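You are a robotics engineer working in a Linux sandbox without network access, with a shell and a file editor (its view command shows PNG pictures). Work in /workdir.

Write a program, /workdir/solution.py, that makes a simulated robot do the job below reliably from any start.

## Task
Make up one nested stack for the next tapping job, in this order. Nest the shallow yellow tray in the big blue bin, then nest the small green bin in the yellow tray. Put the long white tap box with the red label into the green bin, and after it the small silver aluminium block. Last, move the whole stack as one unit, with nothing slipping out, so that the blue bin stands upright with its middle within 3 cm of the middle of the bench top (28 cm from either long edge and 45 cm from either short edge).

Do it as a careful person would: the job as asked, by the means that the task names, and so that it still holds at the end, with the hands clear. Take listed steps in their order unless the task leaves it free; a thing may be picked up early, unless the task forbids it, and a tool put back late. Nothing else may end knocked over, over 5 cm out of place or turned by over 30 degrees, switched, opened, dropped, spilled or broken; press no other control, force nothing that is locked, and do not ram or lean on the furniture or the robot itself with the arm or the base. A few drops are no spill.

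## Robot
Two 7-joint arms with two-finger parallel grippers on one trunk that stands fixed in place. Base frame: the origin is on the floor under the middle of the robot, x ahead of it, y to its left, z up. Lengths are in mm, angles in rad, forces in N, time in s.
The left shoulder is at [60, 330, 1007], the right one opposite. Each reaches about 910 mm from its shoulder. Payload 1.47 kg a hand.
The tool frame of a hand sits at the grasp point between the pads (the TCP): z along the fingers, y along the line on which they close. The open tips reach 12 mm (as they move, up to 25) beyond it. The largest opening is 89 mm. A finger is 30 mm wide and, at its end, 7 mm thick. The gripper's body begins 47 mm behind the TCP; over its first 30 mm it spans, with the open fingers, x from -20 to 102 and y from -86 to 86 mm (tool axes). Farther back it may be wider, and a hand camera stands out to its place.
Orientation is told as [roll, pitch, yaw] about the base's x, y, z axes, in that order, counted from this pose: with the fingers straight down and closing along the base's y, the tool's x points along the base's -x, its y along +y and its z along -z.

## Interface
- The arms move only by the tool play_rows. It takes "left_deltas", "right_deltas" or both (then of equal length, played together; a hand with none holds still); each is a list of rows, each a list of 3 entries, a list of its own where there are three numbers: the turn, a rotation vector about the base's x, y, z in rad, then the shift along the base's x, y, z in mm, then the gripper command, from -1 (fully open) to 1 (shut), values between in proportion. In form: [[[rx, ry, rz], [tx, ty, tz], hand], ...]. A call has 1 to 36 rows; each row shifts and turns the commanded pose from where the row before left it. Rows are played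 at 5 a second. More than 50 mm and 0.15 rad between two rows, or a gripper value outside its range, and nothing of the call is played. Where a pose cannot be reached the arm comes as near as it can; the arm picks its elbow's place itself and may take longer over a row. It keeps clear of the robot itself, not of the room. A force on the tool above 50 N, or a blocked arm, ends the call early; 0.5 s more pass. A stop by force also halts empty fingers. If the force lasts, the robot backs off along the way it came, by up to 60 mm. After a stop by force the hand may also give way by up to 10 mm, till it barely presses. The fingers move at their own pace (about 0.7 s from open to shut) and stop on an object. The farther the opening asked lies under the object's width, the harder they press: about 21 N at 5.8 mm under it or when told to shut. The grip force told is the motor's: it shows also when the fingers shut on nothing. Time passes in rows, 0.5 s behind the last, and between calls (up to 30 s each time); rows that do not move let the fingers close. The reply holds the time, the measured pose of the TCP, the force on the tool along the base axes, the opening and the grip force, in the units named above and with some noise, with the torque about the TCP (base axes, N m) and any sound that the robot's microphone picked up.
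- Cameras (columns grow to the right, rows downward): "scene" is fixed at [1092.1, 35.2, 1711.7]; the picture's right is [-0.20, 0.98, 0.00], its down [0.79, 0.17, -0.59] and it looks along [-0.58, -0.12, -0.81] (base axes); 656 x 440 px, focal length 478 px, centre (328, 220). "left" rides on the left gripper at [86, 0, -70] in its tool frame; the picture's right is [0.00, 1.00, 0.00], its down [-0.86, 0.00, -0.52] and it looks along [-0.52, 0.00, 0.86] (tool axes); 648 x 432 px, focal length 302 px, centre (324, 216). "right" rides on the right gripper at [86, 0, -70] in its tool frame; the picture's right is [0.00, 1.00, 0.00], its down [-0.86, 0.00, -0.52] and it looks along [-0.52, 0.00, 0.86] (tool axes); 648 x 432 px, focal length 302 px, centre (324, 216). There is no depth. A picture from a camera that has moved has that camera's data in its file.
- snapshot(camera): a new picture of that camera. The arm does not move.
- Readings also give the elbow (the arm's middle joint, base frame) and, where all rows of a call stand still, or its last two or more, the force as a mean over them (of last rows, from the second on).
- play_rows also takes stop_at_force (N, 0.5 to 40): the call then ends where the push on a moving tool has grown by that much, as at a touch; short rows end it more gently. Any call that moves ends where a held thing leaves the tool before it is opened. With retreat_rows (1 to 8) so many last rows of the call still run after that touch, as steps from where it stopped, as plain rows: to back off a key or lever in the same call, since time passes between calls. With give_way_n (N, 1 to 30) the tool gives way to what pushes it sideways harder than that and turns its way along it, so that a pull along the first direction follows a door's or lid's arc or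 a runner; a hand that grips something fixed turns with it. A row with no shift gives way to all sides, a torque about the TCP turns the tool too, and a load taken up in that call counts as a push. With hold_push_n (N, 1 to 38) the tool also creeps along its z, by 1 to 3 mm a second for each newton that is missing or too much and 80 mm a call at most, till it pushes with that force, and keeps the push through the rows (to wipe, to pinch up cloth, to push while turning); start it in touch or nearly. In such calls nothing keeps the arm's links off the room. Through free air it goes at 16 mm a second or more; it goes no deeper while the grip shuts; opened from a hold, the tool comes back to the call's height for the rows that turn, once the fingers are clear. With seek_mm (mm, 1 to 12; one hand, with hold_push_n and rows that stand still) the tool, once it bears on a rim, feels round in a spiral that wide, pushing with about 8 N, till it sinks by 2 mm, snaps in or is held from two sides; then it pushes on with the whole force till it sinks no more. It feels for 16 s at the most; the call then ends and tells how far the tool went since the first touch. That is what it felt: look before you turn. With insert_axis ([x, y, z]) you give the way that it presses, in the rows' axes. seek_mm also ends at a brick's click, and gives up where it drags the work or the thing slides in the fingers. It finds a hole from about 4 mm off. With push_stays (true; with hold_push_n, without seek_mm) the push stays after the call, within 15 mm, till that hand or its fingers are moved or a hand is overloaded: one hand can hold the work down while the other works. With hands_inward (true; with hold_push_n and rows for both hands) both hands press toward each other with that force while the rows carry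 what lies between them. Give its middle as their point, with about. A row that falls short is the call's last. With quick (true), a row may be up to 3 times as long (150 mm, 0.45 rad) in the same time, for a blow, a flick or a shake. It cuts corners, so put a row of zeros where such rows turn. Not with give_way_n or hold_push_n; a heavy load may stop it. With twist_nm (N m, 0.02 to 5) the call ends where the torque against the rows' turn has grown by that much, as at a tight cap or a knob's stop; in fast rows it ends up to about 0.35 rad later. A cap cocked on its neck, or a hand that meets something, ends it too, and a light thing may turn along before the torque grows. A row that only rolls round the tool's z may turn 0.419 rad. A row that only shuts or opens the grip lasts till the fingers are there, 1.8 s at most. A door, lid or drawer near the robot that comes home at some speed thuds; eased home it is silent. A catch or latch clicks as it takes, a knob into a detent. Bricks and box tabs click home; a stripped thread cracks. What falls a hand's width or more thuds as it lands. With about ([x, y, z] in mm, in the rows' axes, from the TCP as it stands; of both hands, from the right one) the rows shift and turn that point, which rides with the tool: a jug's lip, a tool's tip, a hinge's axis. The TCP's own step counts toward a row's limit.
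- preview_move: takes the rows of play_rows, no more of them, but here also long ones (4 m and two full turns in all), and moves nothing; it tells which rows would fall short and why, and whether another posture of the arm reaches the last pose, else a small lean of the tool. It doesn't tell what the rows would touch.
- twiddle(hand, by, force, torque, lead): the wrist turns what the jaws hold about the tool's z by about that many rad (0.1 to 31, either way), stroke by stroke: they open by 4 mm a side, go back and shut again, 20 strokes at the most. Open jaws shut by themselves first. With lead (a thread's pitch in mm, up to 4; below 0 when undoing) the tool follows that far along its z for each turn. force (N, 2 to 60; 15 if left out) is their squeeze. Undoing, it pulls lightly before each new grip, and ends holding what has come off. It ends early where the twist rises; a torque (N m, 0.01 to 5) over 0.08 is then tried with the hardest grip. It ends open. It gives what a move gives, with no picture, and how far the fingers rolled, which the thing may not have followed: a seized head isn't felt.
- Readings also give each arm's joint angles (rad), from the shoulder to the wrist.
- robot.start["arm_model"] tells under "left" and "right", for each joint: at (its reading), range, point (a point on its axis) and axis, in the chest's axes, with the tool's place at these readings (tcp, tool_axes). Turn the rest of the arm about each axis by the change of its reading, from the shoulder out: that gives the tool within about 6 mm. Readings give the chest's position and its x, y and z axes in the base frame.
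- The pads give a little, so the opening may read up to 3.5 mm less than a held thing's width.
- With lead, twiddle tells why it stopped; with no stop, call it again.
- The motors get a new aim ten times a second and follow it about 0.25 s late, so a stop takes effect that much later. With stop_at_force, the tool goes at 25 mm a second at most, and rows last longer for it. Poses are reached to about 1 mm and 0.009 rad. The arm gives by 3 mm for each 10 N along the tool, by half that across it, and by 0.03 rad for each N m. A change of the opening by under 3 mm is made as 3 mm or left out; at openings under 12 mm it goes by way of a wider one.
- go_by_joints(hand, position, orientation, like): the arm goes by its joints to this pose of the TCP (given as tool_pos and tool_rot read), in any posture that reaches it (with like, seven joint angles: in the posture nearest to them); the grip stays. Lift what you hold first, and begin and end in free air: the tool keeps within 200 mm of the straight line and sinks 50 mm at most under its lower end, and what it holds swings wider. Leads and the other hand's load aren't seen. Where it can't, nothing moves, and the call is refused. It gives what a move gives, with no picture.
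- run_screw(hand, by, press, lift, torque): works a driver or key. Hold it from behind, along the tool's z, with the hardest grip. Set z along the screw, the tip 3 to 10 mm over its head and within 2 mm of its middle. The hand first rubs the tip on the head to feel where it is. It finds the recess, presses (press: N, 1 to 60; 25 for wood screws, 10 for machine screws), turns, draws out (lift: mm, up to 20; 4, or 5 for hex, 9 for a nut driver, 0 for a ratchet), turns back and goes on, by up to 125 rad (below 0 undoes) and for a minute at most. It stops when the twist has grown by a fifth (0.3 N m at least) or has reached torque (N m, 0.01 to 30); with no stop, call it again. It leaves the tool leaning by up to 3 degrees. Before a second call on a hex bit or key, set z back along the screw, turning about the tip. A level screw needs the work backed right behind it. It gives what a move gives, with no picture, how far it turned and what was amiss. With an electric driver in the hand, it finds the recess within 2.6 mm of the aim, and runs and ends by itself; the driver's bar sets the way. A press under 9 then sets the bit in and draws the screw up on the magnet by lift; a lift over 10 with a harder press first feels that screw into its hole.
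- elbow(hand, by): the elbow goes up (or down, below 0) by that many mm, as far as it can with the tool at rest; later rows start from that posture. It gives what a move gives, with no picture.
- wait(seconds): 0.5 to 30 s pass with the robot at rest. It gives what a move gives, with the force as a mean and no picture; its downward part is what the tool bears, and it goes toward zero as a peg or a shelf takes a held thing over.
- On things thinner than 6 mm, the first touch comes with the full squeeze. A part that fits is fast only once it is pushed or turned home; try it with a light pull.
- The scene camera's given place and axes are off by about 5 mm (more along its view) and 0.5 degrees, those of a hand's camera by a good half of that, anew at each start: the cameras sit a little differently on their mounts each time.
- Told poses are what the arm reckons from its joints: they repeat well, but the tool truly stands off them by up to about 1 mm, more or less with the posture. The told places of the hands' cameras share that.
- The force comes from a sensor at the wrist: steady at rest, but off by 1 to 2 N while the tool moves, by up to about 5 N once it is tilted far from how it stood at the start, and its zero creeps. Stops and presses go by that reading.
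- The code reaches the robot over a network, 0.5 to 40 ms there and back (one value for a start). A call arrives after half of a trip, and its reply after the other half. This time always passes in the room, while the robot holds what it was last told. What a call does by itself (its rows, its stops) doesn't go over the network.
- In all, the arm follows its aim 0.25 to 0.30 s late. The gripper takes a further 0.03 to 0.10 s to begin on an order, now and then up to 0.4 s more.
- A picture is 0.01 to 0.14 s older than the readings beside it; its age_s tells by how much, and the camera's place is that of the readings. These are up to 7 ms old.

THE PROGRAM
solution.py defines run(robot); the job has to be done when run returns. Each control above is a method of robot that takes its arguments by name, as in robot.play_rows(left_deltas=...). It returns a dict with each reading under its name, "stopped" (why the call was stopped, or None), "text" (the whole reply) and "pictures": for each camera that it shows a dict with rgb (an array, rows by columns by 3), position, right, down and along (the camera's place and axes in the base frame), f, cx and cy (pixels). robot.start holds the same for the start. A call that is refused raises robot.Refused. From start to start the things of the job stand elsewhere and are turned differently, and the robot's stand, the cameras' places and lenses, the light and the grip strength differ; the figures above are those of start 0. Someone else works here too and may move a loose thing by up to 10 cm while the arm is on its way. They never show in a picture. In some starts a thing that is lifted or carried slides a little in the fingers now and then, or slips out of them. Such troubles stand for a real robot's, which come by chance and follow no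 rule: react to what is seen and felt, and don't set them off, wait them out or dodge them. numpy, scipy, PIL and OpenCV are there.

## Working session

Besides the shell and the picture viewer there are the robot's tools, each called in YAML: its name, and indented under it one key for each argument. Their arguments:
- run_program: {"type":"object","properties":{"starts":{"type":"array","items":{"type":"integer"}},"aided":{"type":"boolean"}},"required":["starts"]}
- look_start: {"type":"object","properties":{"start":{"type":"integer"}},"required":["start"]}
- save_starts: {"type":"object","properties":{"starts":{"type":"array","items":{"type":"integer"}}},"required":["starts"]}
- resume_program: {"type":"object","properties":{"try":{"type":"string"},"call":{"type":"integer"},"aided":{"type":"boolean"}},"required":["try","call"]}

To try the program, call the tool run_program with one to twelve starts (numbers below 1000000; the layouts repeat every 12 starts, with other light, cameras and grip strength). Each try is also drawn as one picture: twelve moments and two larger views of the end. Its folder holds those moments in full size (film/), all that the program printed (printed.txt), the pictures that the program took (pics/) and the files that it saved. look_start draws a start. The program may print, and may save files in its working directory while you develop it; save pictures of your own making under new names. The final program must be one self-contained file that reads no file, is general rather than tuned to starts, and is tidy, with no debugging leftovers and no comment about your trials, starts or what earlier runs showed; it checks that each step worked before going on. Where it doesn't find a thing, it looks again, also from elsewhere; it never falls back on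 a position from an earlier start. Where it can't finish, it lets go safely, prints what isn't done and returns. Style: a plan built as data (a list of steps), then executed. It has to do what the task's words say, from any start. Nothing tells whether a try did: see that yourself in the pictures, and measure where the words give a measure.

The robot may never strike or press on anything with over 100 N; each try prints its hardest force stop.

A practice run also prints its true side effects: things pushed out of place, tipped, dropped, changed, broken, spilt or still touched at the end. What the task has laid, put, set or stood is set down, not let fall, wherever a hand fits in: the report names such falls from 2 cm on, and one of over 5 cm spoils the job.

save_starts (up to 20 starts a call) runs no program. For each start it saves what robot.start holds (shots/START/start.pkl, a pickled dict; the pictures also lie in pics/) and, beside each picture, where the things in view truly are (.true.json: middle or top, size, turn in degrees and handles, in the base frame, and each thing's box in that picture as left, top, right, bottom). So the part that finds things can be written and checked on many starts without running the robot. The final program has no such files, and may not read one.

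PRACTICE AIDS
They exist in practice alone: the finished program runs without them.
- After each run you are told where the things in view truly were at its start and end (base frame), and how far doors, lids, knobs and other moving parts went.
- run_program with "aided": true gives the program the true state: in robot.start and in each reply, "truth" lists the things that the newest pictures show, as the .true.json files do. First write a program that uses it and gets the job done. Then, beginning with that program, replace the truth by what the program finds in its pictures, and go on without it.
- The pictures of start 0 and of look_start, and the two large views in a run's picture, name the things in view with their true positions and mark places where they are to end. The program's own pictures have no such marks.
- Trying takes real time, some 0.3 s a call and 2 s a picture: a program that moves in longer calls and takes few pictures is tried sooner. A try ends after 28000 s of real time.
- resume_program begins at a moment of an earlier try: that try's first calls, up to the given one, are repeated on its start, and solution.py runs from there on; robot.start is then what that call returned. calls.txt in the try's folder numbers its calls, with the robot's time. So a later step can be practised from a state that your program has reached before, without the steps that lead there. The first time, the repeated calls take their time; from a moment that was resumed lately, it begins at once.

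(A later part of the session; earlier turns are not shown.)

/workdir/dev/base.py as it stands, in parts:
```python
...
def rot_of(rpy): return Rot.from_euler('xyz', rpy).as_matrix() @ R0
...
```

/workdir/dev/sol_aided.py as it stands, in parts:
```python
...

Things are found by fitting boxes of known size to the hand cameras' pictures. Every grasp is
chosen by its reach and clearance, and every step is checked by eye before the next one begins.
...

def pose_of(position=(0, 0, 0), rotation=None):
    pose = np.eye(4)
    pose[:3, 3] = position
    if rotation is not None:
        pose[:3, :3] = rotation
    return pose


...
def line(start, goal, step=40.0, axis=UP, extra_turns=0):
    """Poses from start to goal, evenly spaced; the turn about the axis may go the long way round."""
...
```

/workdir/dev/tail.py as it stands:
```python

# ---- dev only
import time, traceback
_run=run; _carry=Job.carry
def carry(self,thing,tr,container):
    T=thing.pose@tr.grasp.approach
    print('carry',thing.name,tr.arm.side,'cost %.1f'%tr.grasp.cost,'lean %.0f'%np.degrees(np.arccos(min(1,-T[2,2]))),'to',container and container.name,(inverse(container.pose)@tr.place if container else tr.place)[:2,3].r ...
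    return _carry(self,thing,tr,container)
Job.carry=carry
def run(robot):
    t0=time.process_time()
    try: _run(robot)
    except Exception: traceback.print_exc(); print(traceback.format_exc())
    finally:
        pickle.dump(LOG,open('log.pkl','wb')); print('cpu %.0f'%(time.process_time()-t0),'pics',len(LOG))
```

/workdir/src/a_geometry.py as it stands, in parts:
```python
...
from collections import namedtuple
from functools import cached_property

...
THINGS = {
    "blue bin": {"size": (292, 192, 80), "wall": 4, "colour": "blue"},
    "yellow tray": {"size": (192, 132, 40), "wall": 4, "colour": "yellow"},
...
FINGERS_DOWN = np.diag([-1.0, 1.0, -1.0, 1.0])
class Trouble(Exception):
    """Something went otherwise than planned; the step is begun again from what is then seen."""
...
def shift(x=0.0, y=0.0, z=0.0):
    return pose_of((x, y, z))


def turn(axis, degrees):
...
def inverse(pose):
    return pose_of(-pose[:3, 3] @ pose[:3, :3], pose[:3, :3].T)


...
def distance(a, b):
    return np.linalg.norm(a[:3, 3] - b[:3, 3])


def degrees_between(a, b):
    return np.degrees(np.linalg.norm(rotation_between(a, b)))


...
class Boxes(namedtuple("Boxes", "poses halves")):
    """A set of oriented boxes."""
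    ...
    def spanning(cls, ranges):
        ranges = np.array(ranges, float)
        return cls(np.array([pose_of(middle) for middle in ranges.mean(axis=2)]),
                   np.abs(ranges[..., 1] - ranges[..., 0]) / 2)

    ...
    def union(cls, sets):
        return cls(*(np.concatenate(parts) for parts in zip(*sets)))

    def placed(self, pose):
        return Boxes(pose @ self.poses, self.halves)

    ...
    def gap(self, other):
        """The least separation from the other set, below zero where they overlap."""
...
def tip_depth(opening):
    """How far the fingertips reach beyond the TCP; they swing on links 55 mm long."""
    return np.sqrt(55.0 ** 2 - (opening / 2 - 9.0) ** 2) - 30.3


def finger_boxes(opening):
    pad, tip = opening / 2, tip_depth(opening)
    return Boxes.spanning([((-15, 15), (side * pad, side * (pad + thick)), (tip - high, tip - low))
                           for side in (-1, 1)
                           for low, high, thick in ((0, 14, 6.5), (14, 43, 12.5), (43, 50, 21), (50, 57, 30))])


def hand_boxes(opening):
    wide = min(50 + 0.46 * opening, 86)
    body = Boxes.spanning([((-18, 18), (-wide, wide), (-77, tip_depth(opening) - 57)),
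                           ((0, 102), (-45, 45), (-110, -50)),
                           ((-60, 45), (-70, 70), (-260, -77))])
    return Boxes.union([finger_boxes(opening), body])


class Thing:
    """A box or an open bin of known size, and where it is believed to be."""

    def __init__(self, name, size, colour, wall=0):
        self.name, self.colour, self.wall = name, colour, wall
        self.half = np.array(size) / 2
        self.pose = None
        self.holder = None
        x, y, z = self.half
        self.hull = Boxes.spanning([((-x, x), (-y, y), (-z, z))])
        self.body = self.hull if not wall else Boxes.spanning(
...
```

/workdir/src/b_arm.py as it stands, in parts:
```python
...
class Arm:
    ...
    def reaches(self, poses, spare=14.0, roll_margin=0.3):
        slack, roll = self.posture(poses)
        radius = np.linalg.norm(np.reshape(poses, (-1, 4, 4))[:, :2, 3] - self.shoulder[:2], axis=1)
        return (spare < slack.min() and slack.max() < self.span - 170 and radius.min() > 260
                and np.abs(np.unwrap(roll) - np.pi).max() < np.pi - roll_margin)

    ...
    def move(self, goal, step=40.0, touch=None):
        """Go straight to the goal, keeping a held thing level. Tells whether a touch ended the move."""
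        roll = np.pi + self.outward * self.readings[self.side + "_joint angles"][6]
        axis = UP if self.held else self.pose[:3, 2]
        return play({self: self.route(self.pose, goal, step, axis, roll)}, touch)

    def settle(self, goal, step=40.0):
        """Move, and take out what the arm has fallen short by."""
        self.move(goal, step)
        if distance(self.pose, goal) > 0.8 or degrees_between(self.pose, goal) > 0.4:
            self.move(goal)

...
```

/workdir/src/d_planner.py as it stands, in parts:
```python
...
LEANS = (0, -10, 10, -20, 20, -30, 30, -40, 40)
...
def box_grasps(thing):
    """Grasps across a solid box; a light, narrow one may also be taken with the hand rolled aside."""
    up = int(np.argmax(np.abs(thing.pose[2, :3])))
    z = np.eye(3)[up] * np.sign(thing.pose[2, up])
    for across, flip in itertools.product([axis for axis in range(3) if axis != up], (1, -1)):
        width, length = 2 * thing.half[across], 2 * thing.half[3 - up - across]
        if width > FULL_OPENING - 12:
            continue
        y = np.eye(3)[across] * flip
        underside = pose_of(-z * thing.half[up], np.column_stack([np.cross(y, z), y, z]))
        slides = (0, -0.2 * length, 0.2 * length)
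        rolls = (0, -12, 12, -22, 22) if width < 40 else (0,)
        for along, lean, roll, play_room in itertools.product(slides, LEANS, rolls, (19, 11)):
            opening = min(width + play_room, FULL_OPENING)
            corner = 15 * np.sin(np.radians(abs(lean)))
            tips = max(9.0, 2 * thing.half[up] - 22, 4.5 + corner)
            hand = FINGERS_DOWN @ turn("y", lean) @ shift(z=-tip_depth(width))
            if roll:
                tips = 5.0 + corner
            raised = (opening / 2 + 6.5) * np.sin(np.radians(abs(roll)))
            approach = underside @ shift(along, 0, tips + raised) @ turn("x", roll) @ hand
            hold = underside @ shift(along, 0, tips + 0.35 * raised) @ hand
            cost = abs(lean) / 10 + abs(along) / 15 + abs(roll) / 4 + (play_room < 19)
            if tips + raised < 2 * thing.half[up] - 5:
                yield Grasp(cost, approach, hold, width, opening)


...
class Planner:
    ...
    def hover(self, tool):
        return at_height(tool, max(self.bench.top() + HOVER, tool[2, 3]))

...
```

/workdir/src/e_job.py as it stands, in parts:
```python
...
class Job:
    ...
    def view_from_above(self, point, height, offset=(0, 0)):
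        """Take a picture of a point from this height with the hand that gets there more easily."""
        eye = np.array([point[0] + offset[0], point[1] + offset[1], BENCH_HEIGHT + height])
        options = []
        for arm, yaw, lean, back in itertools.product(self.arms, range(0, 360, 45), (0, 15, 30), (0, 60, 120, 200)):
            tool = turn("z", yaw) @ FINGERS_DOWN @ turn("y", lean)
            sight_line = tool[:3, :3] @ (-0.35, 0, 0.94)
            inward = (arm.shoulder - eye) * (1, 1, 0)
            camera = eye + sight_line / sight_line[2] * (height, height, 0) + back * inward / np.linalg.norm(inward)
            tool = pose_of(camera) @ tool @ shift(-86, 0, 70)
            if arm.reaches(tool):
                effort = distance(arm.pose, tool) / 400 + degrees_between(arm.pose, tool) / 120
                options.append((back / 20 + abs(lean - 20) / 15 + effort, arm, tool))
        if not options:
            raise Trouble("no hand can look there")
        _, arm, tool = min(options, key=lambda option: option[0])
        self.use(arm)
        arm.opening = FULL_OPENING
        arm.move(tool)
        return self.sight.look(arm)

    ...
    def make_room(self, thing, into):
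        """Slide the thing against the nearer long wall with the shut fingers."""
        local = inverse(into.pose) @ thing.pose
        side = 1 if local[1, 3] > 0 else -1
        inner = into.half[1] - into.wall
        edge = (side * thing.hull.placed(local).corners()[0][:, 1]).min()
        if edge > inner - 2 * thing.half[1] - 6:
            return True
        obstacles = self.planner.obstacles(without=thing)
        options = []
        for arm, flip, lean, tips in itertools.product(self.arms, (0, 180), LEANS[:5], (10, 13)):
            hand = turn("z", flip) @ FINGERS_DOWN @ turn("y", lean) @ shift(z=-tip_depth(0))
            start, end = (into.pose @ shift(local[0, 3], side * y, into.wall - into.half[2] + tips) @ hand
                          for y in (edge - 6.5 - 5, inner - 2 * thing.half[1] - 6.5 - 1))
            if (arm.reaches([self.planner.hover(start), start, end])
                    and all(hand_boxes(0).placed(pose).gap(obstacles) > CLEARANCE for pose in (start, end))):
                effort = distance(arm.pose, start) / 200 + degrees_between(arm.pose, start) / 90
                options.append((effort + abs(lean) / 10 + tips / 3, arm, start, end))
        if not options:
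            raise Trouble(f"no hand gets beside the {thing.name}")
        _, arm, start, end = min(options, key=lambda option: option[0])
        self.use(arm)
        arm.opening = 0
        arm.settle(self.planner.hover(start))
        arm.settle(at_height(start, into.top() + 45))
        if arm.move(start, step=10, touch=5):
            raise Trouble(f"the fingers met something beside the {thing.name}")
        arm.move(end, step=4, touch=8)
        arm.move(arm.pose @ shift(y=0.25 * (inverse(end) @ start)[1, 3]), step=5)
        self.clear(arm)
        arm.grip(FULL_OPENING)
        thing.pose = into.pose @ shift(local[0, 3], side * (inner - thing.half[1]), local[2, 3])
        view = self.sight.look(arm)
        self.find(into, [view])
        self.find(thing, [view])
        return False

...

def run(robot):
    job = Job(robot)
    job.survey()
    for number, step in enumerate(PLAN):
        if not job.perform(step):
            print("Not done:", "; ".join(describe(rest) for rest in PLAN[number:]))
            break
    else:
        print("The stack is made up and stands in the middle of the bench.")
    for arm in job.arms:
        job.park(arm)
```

```bash
cd /workdir && python3 - <<'EOF'
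import pickle, numpy as np, cv2, sys
sys.path.insert(0,'dev')
from base import *
L=pickle.load(open('runs/005_start0/log.pkl','rb'))
outs=[]
for tag,c,s in L:
    p=s['pictures'][c]; P=np.array(s['left_tool_pos']); R=rot_of(s['left_tool_rot'])
    k=2.6
    ys,zs=np.meshgrid(np.arange(-120,120,1/k),np.arange(-160,35,1/k))
    Q=np.stack([np.full_like(ys,-8 if tag=='front' else 86),ys,zs],-1) if tag!='side' else np.stack([ys,np.full_like(ys,10),zs],-1)
    X=P+Q@R.T-p['position']
    u=p['cx']+p['f']*(X@p['right'])/(X@p['along']); v=p['cy']+p['f']*(X@p['down'])/(X@p['along'])
    o=cv2.remap(p['rgb'],u.astype('f4'),v.astype('f4'),cv2.INTER_CUBIC)
    o=(255*(o/255.)**0.7).astype('u1').copy()
    for y in range(-120,121,20):
        cv2.line(o,(int((y+120)*k),0),(int((y+120)*k),o.shape[0]),(255,0,0),1); cv2.putText(o,str(y),(int((y+120)*k),12),0,0.4,(255,255,0))
    for z in range(-160,31,20):
        cv2.line(o,(0,int((z+160)*k)),(o.shape[1],int((z+160)*k)),(255,0,0),1); cv2.putText(o,str(z),(0,int((z+160)*k)),0,0.4,(255,255,0))
    outs.append(o)
cv2.imwrite('dev/a.png',np.vstack([np.hstack(outs[:3]),np.hstack(outs[3:])])[...,::-1])
EOF
```

```text
(no output)
```

View /workdir/dev/a.png

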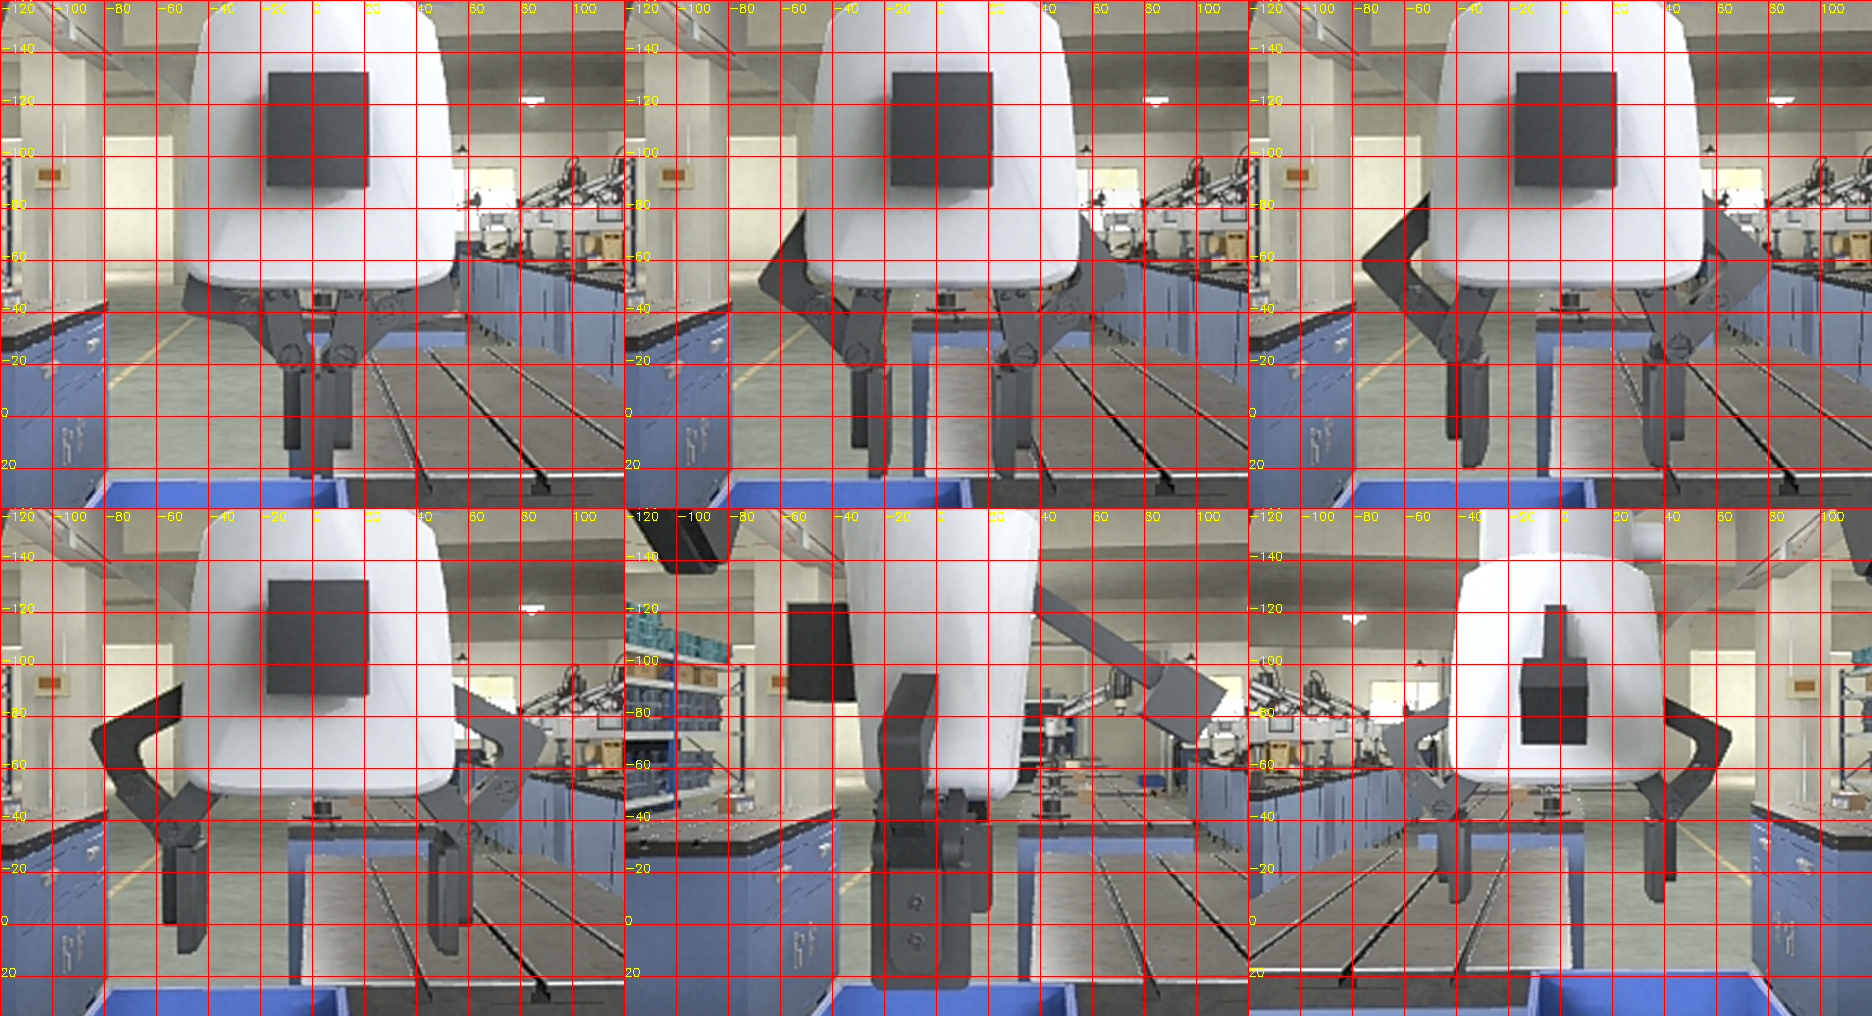

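```bash
cd /workdir && python3 - <<'EOF'
import re
s=open('src/a_geometry.py').read()
a=s.index('def finger_boxes'); b=s.index('class Thing')
s=s[:a]+'''def hand_boxes(opening):
    """The gripper in its tool frame: two fingers with their links, the palm and the camera."""
    pad, tip = opening / 2, tip_depth(opening)
    root = np.array([pad + 14, tip - 42])
    knuckle = np.array([np.interp(opening, (0, 40, 89), values) for values in ((51, 70, 87), (-38, -48, -69))])
    y, z = knuckle - root
    link = Boxes.spanning([((-13, 13), (0, np.hypot(y, z)), (-14, 0))])
    finger = Boxes.union([Boxes.spanning([((-15, 15), (pad, pad + 6.5), (tip - 12, tip)),
                                          ((-15, 15), (pad, pad + 12.5), (tip - 55, tip - 12)),
                                          ((-8, 8), (35, knuckle[0]), (-95, knuckle[1]))]),
                          link.placed(shift(0, *root) @ turn("x", np.degrees(np.arctan2(z, y))))])
    body = Boxes.spanning([((-32, 32), (-52, 52), (-85, -47)),
                           ((-60, 45), (-52, 52), (-260, -85)),
                           ((45, 112), (-15, 15), (-130, -67))])
    return Boxes.union([finger, finger.placed(turn("z", 180)), body])


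'''+s[b:]
s=s.replace('from functools import cached_property','from functools import cached_property, lru_cache').replace('def hand_boxes','@lru_cache(maxsize=64)\ndef hand_boxes')
open('src/a_geometry.py','w').write(s)
s=open('src/d_planner.py').read()
s=s.replace('if width < 40 else','if width < 60 else')
open('src/d_planner.py','w').write(s)
EOF
cat src/a_geometry.py src/b_arm.py dev/truth_sight.py src/d_planner.py src/e_job.py dev/tail.py > solution.py && python3 dev/plantest.py
cat > dev/pr.sh <<'EOF'
#!/bin/bash
# print the logs of the newest N runs
for d in $(ls -d /workdir/runs/* | sort -t/ -k4 -n | tail -$1); do echo "== $(basename $d)"; cut -c1-${2:-170} $d/printed.txt | grep -v "${3:-zzzz}"; done
EOF
chmod +x dev/pr.sh
```

```text
648.8640906855724 246.75480000000002 76.28129101985624 (array([172.52978909]), array([0.62841006])) (array([164.77899138]), array([0.81945384]))
0 r c1.6 l0 [10  0] | l c0.9 l0 [0 0] | l c0.0 l0 [ 0 -8] | r c1.0 l10 [ 0 16] | [2.4, 2.4] 0.1s
1 r c1.6 l0 [10  0] | l c0.9 l0 [0 0] | l c2.3 l10 [ 0 -4] | l c0.0 l0 [ 0 16] | [2.4, 2.4] 0.2s
2 r c1.6 l0 [10  0] | l c0.9 l0 [0 0] | l c0.0 l0 [ 0 -8] | l c0.0 l0 [ 0 16] | [2.4, 2.4] 0.2s
3 r c2.6 l10 [10  0] | l c0.9 l0 [0 0] | l c0.0 l0 [ 0 -8] | (via r 3.9 [431. -12.]) | l c0.0 l0 [ 0 16] | [2.4, 3.4] 0.4s
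4 r c1.6 l0 [10  0] | l c0.9 l0 [0 0] | l c0.0 l0 [0 8] | l c1.0 l10 [  0 -16] | [2.4, 2.4] 0.1s
5 l c2.6 l10 [-10   0] | l c0.9 l0 [0 0] | l c0.0 l0 [ 0 -8] | (via l 3.0 [434. -12.]) | l c0.0 l0 [ 0 16] | [2.4, 3.4] 0.8s
6 r c1.6 l0 [10  0] | l c0.9 l0 [0 0] | l c0.0 l0 [ 0 -8] | l c1.0 l10 [ 0 16] | [2.4, 2.4] 0.1s
7 r c1.6 l0 [10  0] | l c0.9 l0 [0 0] | l c4.0 l16 [0 4] | (via l 2.0 [434. -62.]) | l c0.0 l0 [  0 -16] | [2.4, 2.4] 1.3s
8 r c1.6 l0 [10  0] | r c0.9 l0 [0 0] | l c0.0 l0 [0 8] | l c1.0 l10 [  0 -16] | [2.4, 2.4] 0.2s
9 r c1.6 l0 [10  0] | l c0.9 l0 [0 0] | l c0.0 l0 [ 0 -8] | l c2.0 l20 [ 0 16] | [2.4, 2.4] 0.2s
10 r c1.6 l0 [10  0] | r c0.9 l0 [0 0] | l c0.0 l0 [0 8] | l c2.0 l20 [  0 -16] | [2.4, 2.4] 0.2s
11 r c1.6 l0 [10  0] | l c0.9 l0 [0 0] | l c0.0 l0 [ 0 -8] | l c0.0 l0 [ 0 16] | [2.4, 2.4] 0.1s
```

run_program:
  starts: [0,3]
  aided: true

```text
start 0: the program ran to its end; ended at 213 s after 150 calls; force stops 0; side effects: none; picture: runs/006_start0/film.png
truly, at the start (base frame, mm): nut tray middle [673.0, -171.0, 796.0], turned 73.0 degrees; parts bin middle [444.0, 248.0, 816.0], turned 90.0 degrees; pass bin middle [400.0, -140.0, 806.0], turned 90.0 degrees; yellow nut tray top [673.0, -171.0, 780.0], turned 73.0 degrees; tap box middle [262.0, -84.0, 787.0], turned 133.0 degrees; aluminium test block middle [676.0, -4.0, 788.0], turned 132.0 degrees; first spare bench top top [490.0, -110.0, 776.0], turned 90.0 degrees; tape measure middle [280.0, -490.0, 809.0], turned 0.0 degrees
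truly, at the end (base frame, mm): nut tray middle [490.0, -98.0, 799.0], turned 90.0 degrees; parts bin middle [490.0, -109.0, 816.0], turned 90.0 degrees; pass bin middle [489.0, -99.0, 812.0], turned 90.0 degrees; yellow nut tray top [490.0, -98.0, 783.0], turned 90.0 degrees; tap box middle [527.0, -97.0, 796.0], turned -90.0 degrees; aluminium test block middle [474.0, -99.0, 797.0], turned 90.0 degrees; first spare bench top top [490.0, -110.0, 776.0], turned 90.0 degrees; tape measure middle [280.0, -490.0, 809.0], turned 0.0 degrees
truly, parts that move: first spare bench left drawer slides from 0 (shut) to 380 (open) mm: 0 at the start, 0 to 0 on the way, 0 at the end; first spare bench right drawer slides from 0 (shut) to 380 (open) mm: 0 at the start, 0 to 0 on the way, 0 at the end; first spare bench left door latch turns from 0 (shut) to 90 (open) degrees: 0 at the start, 0 to 0 on the way, 0 at the end; first spare bench right door latch turns from 0 (shut) to 90 (open) degrees: 0 at the start, 0 to 0 on the way, 0 at the end
carry yellow tray right cost 1.6 lean 0 to blue bin [10.  0.] t 17.1
   hold yellow tray [-0.3  0.5 -0.7] 0.3 w 2.8
carry green bin left cost 0.9 lean 0 to yellow tray [0. 0.] t 44.3
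   hold green bin [-1.1 -0.4 -0.7] 0.3 w 2.8
carry tap box left cost 0.0 lean 0 to green bin [ 0. -8.] t 75.7
   hold tap box [-0.8  0.8  0.4] 0.3 w 30.0
make room tap box in green bin: the fingers met something beside the tap box
   moved tap box [450. 259. 796.] -> [458. 259. 796.] 1 t 111.1
make room tap box in green bin: the fingers met something beside the tap box
   moved tap box [458. 259. 796.] -> [465. 259. 796.] 1 t 123.2
make room tap box in green bin: the fingers met something beside the tap box
   moved tap box [465. 259. 796.] -> [473. 260. 796.] 0 t 133.2
make room tap box in green bin: the fingers met something beside the tap box
   moved tap box [473. 260. 796.] -> [481. 260. 796.] 0 t 143.9
carry aluminium block right cost 1.0 lean 10 to green bin [ 0. 14.] t 144.7
   hold aluminium block [-0.6 -0.4  0.1] 0.2 w 70.0
The stack is made up and stands in the middle of the bench.
cpu 1 pics 34

start 3: the program ran to its end; ended at 217 s after 138 calls; force stops 0; side effects: none; picture: runs/006_start3/film.png
truly, at the start (base frame, mm): nut tray middle [742.0, -245.0, 796.0], turned -120.0 degrees; parts bin middle [655.0, 159.0, 816.0], turned 90.0 degrees; pass bin middle [459.0, -151.0, 806.0], turned 175.0 degrees; yellow nut tray top [742.0, -245.0, 780.0], turned -120.0 degrees; tap box middle [363.0, 56.0, 787.0], turned 73.0 degrees; aluminium test block middle [793.0, -39.0, 788.0], turned 26.0 degrees; first spare bench top top [590.0, -160.0, 776.0], turned 90.0 degrees; tape measure middle [380.0, -540.0, 809.0], turned 0.0 degrees
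truly, at the end (base frame, mm): nut tray middle [588.0, -150.0, 799.0], turned -90.0 degrees; parts bin middle [589.0, -160.0, 816.0], turned 90.0 degrees; pass bin middle [589.0, -149.0, 812.0], turned -90.0 degrees; yellow nut tray top [588.0, -150.0, 783.0], turned -90.0 degrees; tap box middle [555.0, -150.0, 796.0], turned 90.0 degrees; aluminium test block middle [605.0, -150.0, 797.0], turned 90.0 degrees; first spare bench top top [590.0, -160.0, 776.0], turned 90.0 degrees; tape measure middle [380.0, -540.0, 809.0], turned 0.0 degrees
truly, parts that move: first spare bench right drawer slides from 0 (shut) to 380 (open) mm: 0 at the start, 0 to 0 on the way, 0 at the end; first spare bench right door latch turns from 0 (shut) to 90 (open) degrees: 0 at the start, 0 to 0 on the way, 0 at the end
carry yellow tray right cost 2.6 lean 10 to blue bin [10.  0.] t 16.8
   hold yellow tray [ 0.4  0.8 -0.1] 0.2 w 2.8
carry green bin left cost 0.9 lean 0 to yellow tray [0. 0.] t 46.9
   hold green bin [ 0.1 -0.4 -1.3] 0.3 w 2.8
carry tap box left cost 0.0 lean 0 to green bin [ 0. -8.] t 77.9
   hold tap box [-0.3 -0.3 -0.4] 0.3 w 29.9
carry aluminium block right cost 3.9 lean 30 to None [431. -12.] t 111.8
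   hold aluminium block [0.3 0.5 1.7] 0.2 w 49.9
carry aluminium block left cost 0.0 lean 0 to green bin [ 0. 16.] t 145.0
   hold aluminium block [ 0.1 -0.1  0.4] 0.2 w 69.9
The stack is made up and stands in the middle of the bench.
cpu 1 pics 31
```

```bash
cd /workdir && dev/pr.sh 2
```

```text
== 006_start0
carry yellow tray right cost 1.6 lean 0 to blue bin [10.  0.] t 17.1
   hold yellow tray [-0.3  0.5 -0.7] 0.3 w 2.8
carry green bin left cost 0.9 lean 0 to yellow tray [0. 0.] t 44.3
   hold green bin [-1.1 -0.4 -0.7] 0.3 w 2.8
carry tap box left cost 0.0 lean 0 to green bin [ 0. -8.] t 75.7
   hold tap box [-0.8  0.8  0.4] 0.3 w 30.0
make room tap box in green bin: the fingers met something beside the tap box
   moved tap box [450. 259. 796.] -> [458. 259. 796.] 1 t 111.1
make room tap box in green bin: the fingers met something beside the tap box
   moved tap box [458. 259. 796.] -> [465. 259. 796.] 1 t 123.2
make room tap box in green bin: the fingers met something beside the tap box
   moved tap box [465. 259. 796.] -> [473. 260. 796.] 0 t 133.2
make room tap box in green bin: the fingers met something beside the tap box
   moved tap box [473. 260. 796.] -> [481. 260. 796.] 0 t 143.9
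carry aluminium block right cost 1.0 lean 10 to green bin [ 0. 14.] t 144.7
   hold aluminium block [-0.6 -0.4  0.1] 0.2 w 70.0
The stack is made up and stands in the middle of the bench.
cpu 1 pics 34
== 006_start3
carry yellow tray right cost 2.6 lean 10 to blue bin [10.  0.] t 16.8
   hold yellow tray [ 0.4  0.8 -0.1] 0.2 w 2.8
carry green bin left cost 0.9 lean 0 to yellow tray [0. 0.] t 46.9
   hold green bin [ 0.1 -0.4 -1.3] 0.3 w 2.8
carry tap box left cost 0.0 lean 0 to green bin [ 0. -8.] t 77.9
   hold tap box [-0.3 -0.3 -0.4] 0.3 w 29.9
carry aluminium block right cost 3.9 lean 30 to None [431. -12.] t 111.8
   hold aluminium block [0.3 0.5 1.7] 0.2 w 49.9
carry aluminium block left cost 0.0 lean 0 to green bin [ 0. 16.] t 145.0
   hold aluminium block [ 0.1 -0.1  0.4] 0.2 w 69.9
The stack is made up and stands in the middle of the bench.
cpu 1 pics 31
```

```bash
cd /workdir && sed -i 's/"wall": 4/"wall": 3/' src/a_geometry.py && sed -i 's/LEANS\[:5\], (10, 13))/LEANS[:5], (13, 15))/; s/edge - 6.5 - 5,/edge - 12.5 - 3,/' src/e_job.py && cat src/a_geometry.py src/b_arm.py dev/truth_sight.py src/d_planner.py src/e_job.py dev/tail.py > solution.py
```

```text
(no output)
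```

run_program:
  starts: [1,2,4,5,6,7]
  aided: true

```text
start 1: the program ran to its end; ended at 170 s after 119 calls; force stops 0; side effects: none; picture: runs/007_start1/film.png
truly, at the start (base frame, mm): nut tray middle [658.0, -247.0, 796.0], turned 70.0 degrees; parts bin middle [490.0, 138.0, 816.0], turned 90.0 degrees; pass bin middle [456.0, -141.0, 806.0], turned 0.0 degrees; yellow nut tray top [658.0, -247.0, 780.0], turned 70.0 degrees; tap box middle [343.0, 33.0, 787.0], turned -118.0 degrees; aluminium test block middle [690.0, 193.0, 788.0], turned 176.0 degrees; first spare bench top top [540.0, -160.0, 776.0], turned 90.0 degrees; tape measure middle [330.0, -540.0, 809.0], turned 0.0 degrees
truly, at the end (base frame, mm): nut tray middle [542.0, -150.0, 799.0], turned 90.0 degrees; parts bin middle [541.0, -161.0, 816.0], turned 90.0 degrees; pass bin middle [549.0, -151.0, 812.0], turned 91.0 degrees; yellow nut tray top [542.0, -150.0, 783.0], turned 90.0 degrees; tap box middle [587.0, -148.0, 796.0], turned -89.0 degrees; aluminium test block middle [534.0, -151.0, 797.0], turned 90.0 degrees; first spare bench top top [540.0, -160.0, 776.0], turned 90.0 degrees; tape measure middle [330.0, -540.0, 809.0], turned 0.0 degrees
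truly, parts that move: first spare bench left drawer slides from 0 (shut) to 380 (open) mm: 0 at the start, 0 to 0 on the way, 0 at the end; first spare bench right drawer slides from 0 (shut) to 380 (open) mm: 0 at the start, 0 to 0 on the way, 0 at the end
carry yellow tray right cost 1.6 lean 0 to blue bin [10.  0.] t 16.3
   hold yellow tray [-0.3 -0.4 -0.7] 0.3 w 2.8
carry green bin left cost 1.2 lean 0 to yellow tray [0. 0.] t 45.2
   hold green bin [ 0.1 -0.7 -0.7] 0.2 w 2.8
carry tap box left cost 2.3 lean 10 to green bin [ 0. -4.] t 76.0
   hold tap box [0.4 0.3 1. ] 0.4 w 30.0
   moved green bin [492. 148. 812.] -> [498. 147. 812.] 0 t 109.0
carry aluminium block left cost 0.0 lean 0 to green bin [ 0. 16.] t 109.0
   hold aluminium block [ 0.8 -0.5  0.7] 0.2 w 70.0
The stack is made up and stands in the middle of the bench.
cpu 1 pics 27

start 2: the program ran to its end; ended at 174 s after 119 calls; force stops 0; side effects: none; picture: runs/007_start2/film.png
truly, at the start (base frame, mm): nut tray middle [600.0, -210.0, 796.0], turned 90.0 degrees; parts bin middle [447.0, 189.0, 816.0], turned 90.0 degrees; pass bin middle [315.0, -162.0, 806.0], turned -23.0 degrees; yellow nut tray top [600.0, -210.0, 780.0], turned 90.0 degrees; tap box middle [284.0, -19.0, 787.0], turned -5.0 degrees; aluminium test block middle [646.0, 40.0, 788.0], turned 54.0 degrees; first spare bench top top [490.0, -160.0, 776.0], turned 90.0 degrees; tape measure middle [280.0, -540.0, 809.0], turned 0.0 degrees
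truly, at the end (base frame, mm): nut tray middle [491.0, -149.0, 799.0], turned 90.0 degrees; parts bin middle [490.0, -159.0, 816.0], turned 90.0 degrees; pass bin middle [495.0, -149.0, 812.0], turned 90.0 degrees; yellow nut tray top [491.0, -149.0, 783.0], turned 90.0 degrees; tap box middle [533.0, -149.0, 796.0], turned 90.0 degrees; aluminium test block middle [480.0, -149.0, 797.0], turned 89.0 degrees; first spare bench top top [490.0, -160.0, 776.0], turned 90.0 degrees; tape measure middle [280.0, -540.0, 809.0], turned 0.0 degrees
truly, parts that move: first spare bench left drawer slides from 0 (shut) to 380 (open) mm: 0 at the start, 0 to 0 on the way, 0 at the end; first spare bench right drawer slides from 0 (shut) to 380 (open) mm: 0 at the start, 0 to 0 on the way, 0 at the end
carry yellow tray right cost 1.6 lean 0 to blue bin [10.  0.] t 16.8
   hold yellow tray [-0.5  0.3 -1.3] 0.4 w 2.8
carry green bin left cost 1.2 lean 0 to yellow tray [0. 0.] t 44.4
   hold green bin [-1.4  0.4  0. ] 0.2 w 2.8
carry tap box left cost 0.0 lean 0 to green bin [ 0. -6.] t 75.8
   hold tap box [-0.2 -0.2  0.7] 0.3 w 30.0
carry aluminium block left cost 0.0 lean 0 to green bin [ 0. 14.] t 113.8
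   hold aluminium block [-0.3  0.4  0.8] 0.7 w 70.0
The stack is made up and stands in the middle of the bench.
cpu 1 pics 27

start 4: the program ran to its end; ended at 215 s after 139 calls; force stops 0; side effects: none; picture: runs/007_start4/film.png
truly, at the start (base frame, mm): nut tray middle [720.0, -230.0, 796.0], turned -113.0 degrees; parts bin middle [408.0, 202.0, 816.0], turned 90.0 degrees; pass bin middle [469.0, -191.0, 806.0], turned -85.0 degrees; yellow nut tray top [720.0, -230.0, 780.0], turned -113.0 degrees; tap box middle [470.0, -21.0, 787.0], turned -7.0 degrees; aluminium test block middle [674.0, 9.0, 788.0], turned 49.0 degrees; first spare bench top top [590.0, -160.0, 776.0], turned 90.0 degrees; tape measure middle [380.0, -540.0, 809.0], turned 0.0 degrees
truly, at the end (base frame, mm): nut tray middle [597.0, -149.0, 799.0], turned -89.0 degrees; parts bin middle [591.0, -159.0, 816.0], turned 90.0 degrees; pass bin middle [604.0, -150.0, 812.0], turned -88.0 degrees; yellow nut tray top [597.0, -149.0, 783.0], turned -89.0 degrees; tap box middle [641.0, -149.0, 796.0], turned 92.0 degrees; aluminium test block middle [591.0, -149.0, 797.0], turned 92.0 degrees; first spare bench top top [590.0, -160.0, 776.0], turned 90.0 degrees; tape measure middle [380.0, -540.0, 809.0], turned 0.0 degrees
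carry yellow tray right cost 1.6 lean 0 to blue bin [10.  0.] t 17.6
   moved yellow tray [ 720. -230.  796.] -> [ 663. -286.  796.] 0 t 25.8
put yellow tray in blue bin: the yellow tray has moved
carry yellow tray right cost 1.6 lean 0 to blue bin [10.  0.] t 35.8
   hold yellow tray [ 0.4 -0.4 -0.4] 0.5 w 2.8
carry green bin left cost 1.2 lean 0 to yellow tray [0. 0.] t 67.2
   hold green bin [-1.1  0.6 -0.3] 0.3 w 2.8
carry tap box left cost 0.0 lean 0 to green bin [0. 6.] t 96.8
   hold tap box [0.  0.5 0.4] 0.3 w 30.0
   moved green bin [408. 211. 812.] -> [414. 212. 812.] 1 t 135.5
   moved tap box [452. 214. 796.] -> [444. 212. 796.] 0 t 135.5
   moved green bin [414. 212. 812.] -> [421. 211. 812.] 1 t 146.7
carry aluminium block left cost 1.0 lean 10 to green bin [  0. -14.] t 146.7
   hold aluminium block [0.9 0.2 1.4] 0.3 w 70.0
The stack is made up and stands in the middle of the bench.
cpu 1 pics 32

start 5: the program ran to its end; ended at 209 s after 148 calls; force stops 0; side effects: none; picture: runs/007_start5/film.png
truly, at the start (base frame, mm): nut tray middle [650.0, -160.0, 796.0], turned 90.0 degrees; parts bin middle [610.0, 246.0, 816.0], turned 90.0 degrees; pass bin middle [407.0, -125.0, 806.0], turned -27.0 degrees; yellow nut tray top [650.0, -160.0, 780.0], turned 90.0 degrees; tap box middle [448.0, 274.0, 787.0], turned 37.0 degrees; aluminium test block middle [785.0, 37.0, 788.0], turned -169.0 degrees; first spare bench top top [540.0, -110.0, 776.0], turned 90.0 degrees; tape measure middle [330.0, -490.0, 809.0], turned 0.0 degrees
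truly, at the end (base frame, mm): nut tray middle [542.0, -119.0, 799.0], turned 90.0 degrees; parts bin middle [541.0, -109.0, 816.0], turned 90.0 degrees; pass bin middle [549.0, -118.0, 812.0], turned 90.0 degrees; yellow nut tray top [542.0, -119.0, 783.0], turned 90.0 degrees; tap box middle [587.0, -119.0, 796.0], turned 90.0 degrees; aluminium test block middle [533.0, -117.0, 797.0], turned 90.0 degrees; first spare bench top top [540.0, -110.0, 776.0], turned 90.0 degrees; tape measure middle [330.0, -490.0, 809.0], turned 0.0 degrees
truly, parts that move: first spare bench right drawer slides from 0 (shut) to 380 (open) mm: 0 at the start, 0 to 0 on the way, 0 at the end; first spare bench left drawer slides from 0 (shut) to 380 (open) mm: 0 at the start, 0 to 0 on the way, 0 at the end; first spare bench right door latch turns from 0 (shut) to 90 (open) degrees: 0 at the start, 0 to 0 on the way, 0 at the end
carry yellow tray left cost 2.6 lean 10 to blue bin [-10.   0.] t 17.2
   moved yellow tray [ 650. -160.  796.] -> [ 590. -218.  796.] 0 t 25.1
put yellow tray in blue bin: the yellow tray has moved
carry yellow tray left cost 2.6 lean 10 to blue bin [-10.   0.] t 31.4
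   hold yellow tray [ 0.3  1.5 -0.5] 0.2 w 2.7
carry green bin left cost 1.2 lean 0 to yellow tray [0. 0.] t 57.1
   hold green bin [ 0.3  0.7 -0.3] 0.4 w 2.7
carry tap box left cost 0.0 lean 0 to green bin [ 0. -6.] t 82.4
   hold tap box [-0.1  1.1  1. ] 0.4 w 30.0
   moved green bin [612. 236. 812.] -> [618. 237. 812.] 0 t 118.6
carry aluminium block left cost 3.0 lean 30 to None [434. -12.] t 118.6
   hold aluminium block [0.7 0.7 0.3] 0.3 w 50.0
carry aluminium block left cost 0.0 lean 0 to green bin [ 0. 16.] t 144.9
   hold aluminium block [ 0.1  0.7 -0.1] 0.5 w 69.9
The stack is made up and stands in the middle of the bench.
cpu 2 pics 35

start 6: the program ran to its end; ended at 165 s after 117 calls; force stops 0; side effects: none; picture: runs/007_start6/film.png
truly, at the start (base frame, mm): nut tray middle [661.0, -194.0, 796.0], turned 44.0 degrees; parts bin middle [538.0, 192.0, 816.0], turned 90.0 degrees; pass bin middle [337.0, -111.0, 806.0], turned -75.0 degrees; yellow nut tray top [661.0, -194.0, 780.0], turned 44.0 degrees; tap box middle [334.0, 188.0, 787.0], turned 144.0 degrees; aluminium test block middle [727.0, 108.0, 788.0], turned -133.0 degrees; first spare bench top top [540.0, -110.0, 776.0], turned 90.0 degrees; tape measure middle [330.0, -490.0, 809.0], turned 0.0 degrees
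truly, at the end (base frame, mm): nut tray middle [539.0, -100.0, 799.0], turned 90.0 degrees; parts bin middle [540.0, -110.0, 816.0], turned 90.0 degrees; pass bin middle [534.0, -99.0, 812.0], turned -89.0 degrees; yellow nut tray top [539.0, -100.0, 783.0], turned 90.0 degrees; tap box middle [496.0, -102.0, 796.0], turned 91.0 degrees; aluminium test block middle [547.0, -100.0, 797.0], turned -90.0 degrees; first spare bench top top [540.0, -110.0, 776.0], turned 90.0 degrees; tape measure middle [330.0, -490.0, 809.0], turned 0.0 degrees
truly, parts that move: first spare bench left drawer slides from 0 (shut) to 380 (open) mm: 0 at the start, 0 to 0 on the way, 0 at the end; first spare bench right drawer slides from 0 (shut) to 380 (open) mm: 0 at the start, 0 to 0 on the way, 0 at the end; first spare bench right door latch turns from 0 (shut) to 90 (open) degrees: 0 at the start, 0 to 0 on the way, 0 at the end
carry yellow tray right cost 1.6 lean 0 to blue bin [10.  0.] t 15.8
   hold yellow tray [-0.8  1.  -0.1] 0.3 w 2.9
carry green bin right cost 1.2 lean 0 to yellow tray [0. 0.] t 41.3
   hold green bin [ 0.1  0.4 -0.1] 0.1 w 2.9
carry tap box left cost 0.0 lean 0 to green bin [ 0. -6.] t 62.5
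   hold tap box [-0.1 -0.6  0.3] 0.4 w 30.1
   moved green bin [537. 203. 812.] -> [531. 203. 812.] 0 t 101.9
carry aluminium block left cost 1.0 lean 10 to green bin [ 0. 16.] t 101.9
   hold aluminium block [-1.1  0.2 -0.3] 0.3 w 70.1
The stack is made up and stands in the middle of the bench.
cpu 1 pics 27

start 7: the program ran to its end; ended at 208 s after 140 calls; force stops 0; side effects: none; picture: runs/007_start7/film.png
truly, at the start (base frame, mm): nut tray middle [713.0, -227.0, 796.0], turned 81.0 degrees; parts bin middle [473.0, 190.0, 816.0], turned 90.0 degrees; pass bin middle [363.0, -225.0, 806.0], turned -134.0 degrees; yellow nut tray top [713.0, -227.0, 780.0], turned 81.0 degrees; tap box middle [331.0, 129.0, 787.0], turned 67.0 degrees; aluminium test block middle [791.0, 216.0, 788.0], turned 8.0 degrees; first spare bench top top [540.0, -160.0, 776.0], turned 90.0 degrees; tape measure middle [330.0, -540.0, 809.0], turned 0.0 degrees
truly, at the end (base frame, mm): nut tray middle [540.0, -150.0, 799.0], turned 90.0 degrees; parts bin middle [540.0, -160.0, 816.0], turned 90.0 degrees; pass bin middle [545.0, -149.0, 812.0], turned -91.0 degrees; yellow nut tray top [540.0, -150.0, 783.0], turned 90.0 degrees; tap box middle [583.0, -150.0, 796.0], turned 89.0 degrees; aluminium test block middle [531.0, -150.0, 797.0], turned -90.0 degrees; first spare bench top top [540.0, -160.0, 776.0], turned 90.0 degrees; tape measure middle [330.0, -540.0, 809.0], turned 0.0 degrees
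truly, parts that move: first spare bench left drawer slides from 0 (shut) to 380 (open) mm: 0 at the start, 0 to 0 on the way, 0 at the end; first spare bench right drawer slides from 0 (shut) to 380 (open) mm: 0 at the start, 0 to 0 on the way, 0 at the end
carry yellow tray right cost 1.6 lean 0 to blue bin [10.  0.] t 16.6
   hold yellow tray [-0.4 -0.8 -0.1] 0.3 w 3.0
carry green bin left cost 1.2 lean 0 to yellow tray [0. 0.] t 45.0
   hold green bin [ 0.9  0.2 -0.3] 0.5 w 3.0
carry tap box left cost 4.0 lean 16 to green bin [0. 4.] t 76.8
   TILT tap box {'name': 'tap box', 'centre': [475.0, 199.0, 880.0], 'size': [100.0, 30.0, 22.0], 'yaw': 91.0, 'tilt': 11, 'foot_top_z': [866.0, 894.0]}
   hold tap box [-1.  -0.7 -4.9] 1.0 w 31.4
   moved green bin [472. 200. 812.] -> [478. 200. 812.] 0 t 112.1
carry aluminium block left cost 2.0 lean 20 to None [434. -62.] t 112.1
   hold aluminium block [-0.8 -0.7  1. ] 0.5 w 50.0
carry aluminium block left cost 0.0 lean 0 to green bin [  0. -14.] t 144.1
   hold aluminium block [ 0.3  0.2 -0.4] 0.3 w 69.9
The stack is made up and stands in the middle of the bench.
cpu 2 pics 31
```

```bash
cd /workdir && python3 - <<'EOF'
s=open('src/e_job.py').read()
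a=s.index('        for arm, flip, lean, tips in'); b=s.index('        if not options:\n            raise Trouble(f"no hand gets beside')
s=s[:a]+'''        for arm, flip, lean in itertools.product(self.arms, (90, 270), LEANS[:3]):
            hand = turn("z", flip) @ FINGERS_DOWN @ turn("y", lean) @ shift(z=-tip_depth(36))
            start, end = (into.pose @ shift(local[0, 3], side * y, into.wall - into.half[2] + 7) @ hand
                          for y in (edge - 15 - 6, inner - 2 * thing.half[1] - 15 - 0.5))
            if (arm.reaches([self.planner.hover(start), start, end])
                    and all(hand_boxes(36).placed(pose).gap(obstacles) > 2.5 for pose in (start, end))):
                effort = distance(arm.pose, start) / 200 + degrees_between(arm.pose, start) / 90
                options.append((effort + abs(lean) / 3, arm, start, end))
'''+s[b:]
s=s.replace('''        arm.opening = 0
        arm.settle(self.planner.hover(start))''','''        arm.opening = 36
        arm.settle(self.planner.hover(start))''')
s=s.replace('arm.move(arm.pose @ shift(y=0.25 * (inverse(end) @ start)[1, 3]), step=5)','arm.move(line(end, start, step=6)[0])')
s=s.replace("Slide the thing against the nearer long wall with the shut fingers.","Slide the thing against the nearer long wall with the edges of both fingers.")
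open('src/e_job.py','w').write(s)
s=open('dev/tail.py').read()
s=s.replace("def run(robot):\n    t0=time.process_time()","_f=open('dev.txt','w')\ndef print(*a): _f.write(' '.join(str(x) for x in a)+'\\n'); _f.flush()\ndef run(robot):\n    t0=time.process_time()").replace("traceback.print_exc(); ","")
open('dev/tail.py','w').write(s)
EOF
sed -i 's/printed.txt/dev.txt/' dev/pr.sh
cat src/a_geometry.py src/b_arm.py dev/truth_sight.py src/d_planner.py src/e_job.py dev/tail.py > solution.py
```

```text
(no output)
```

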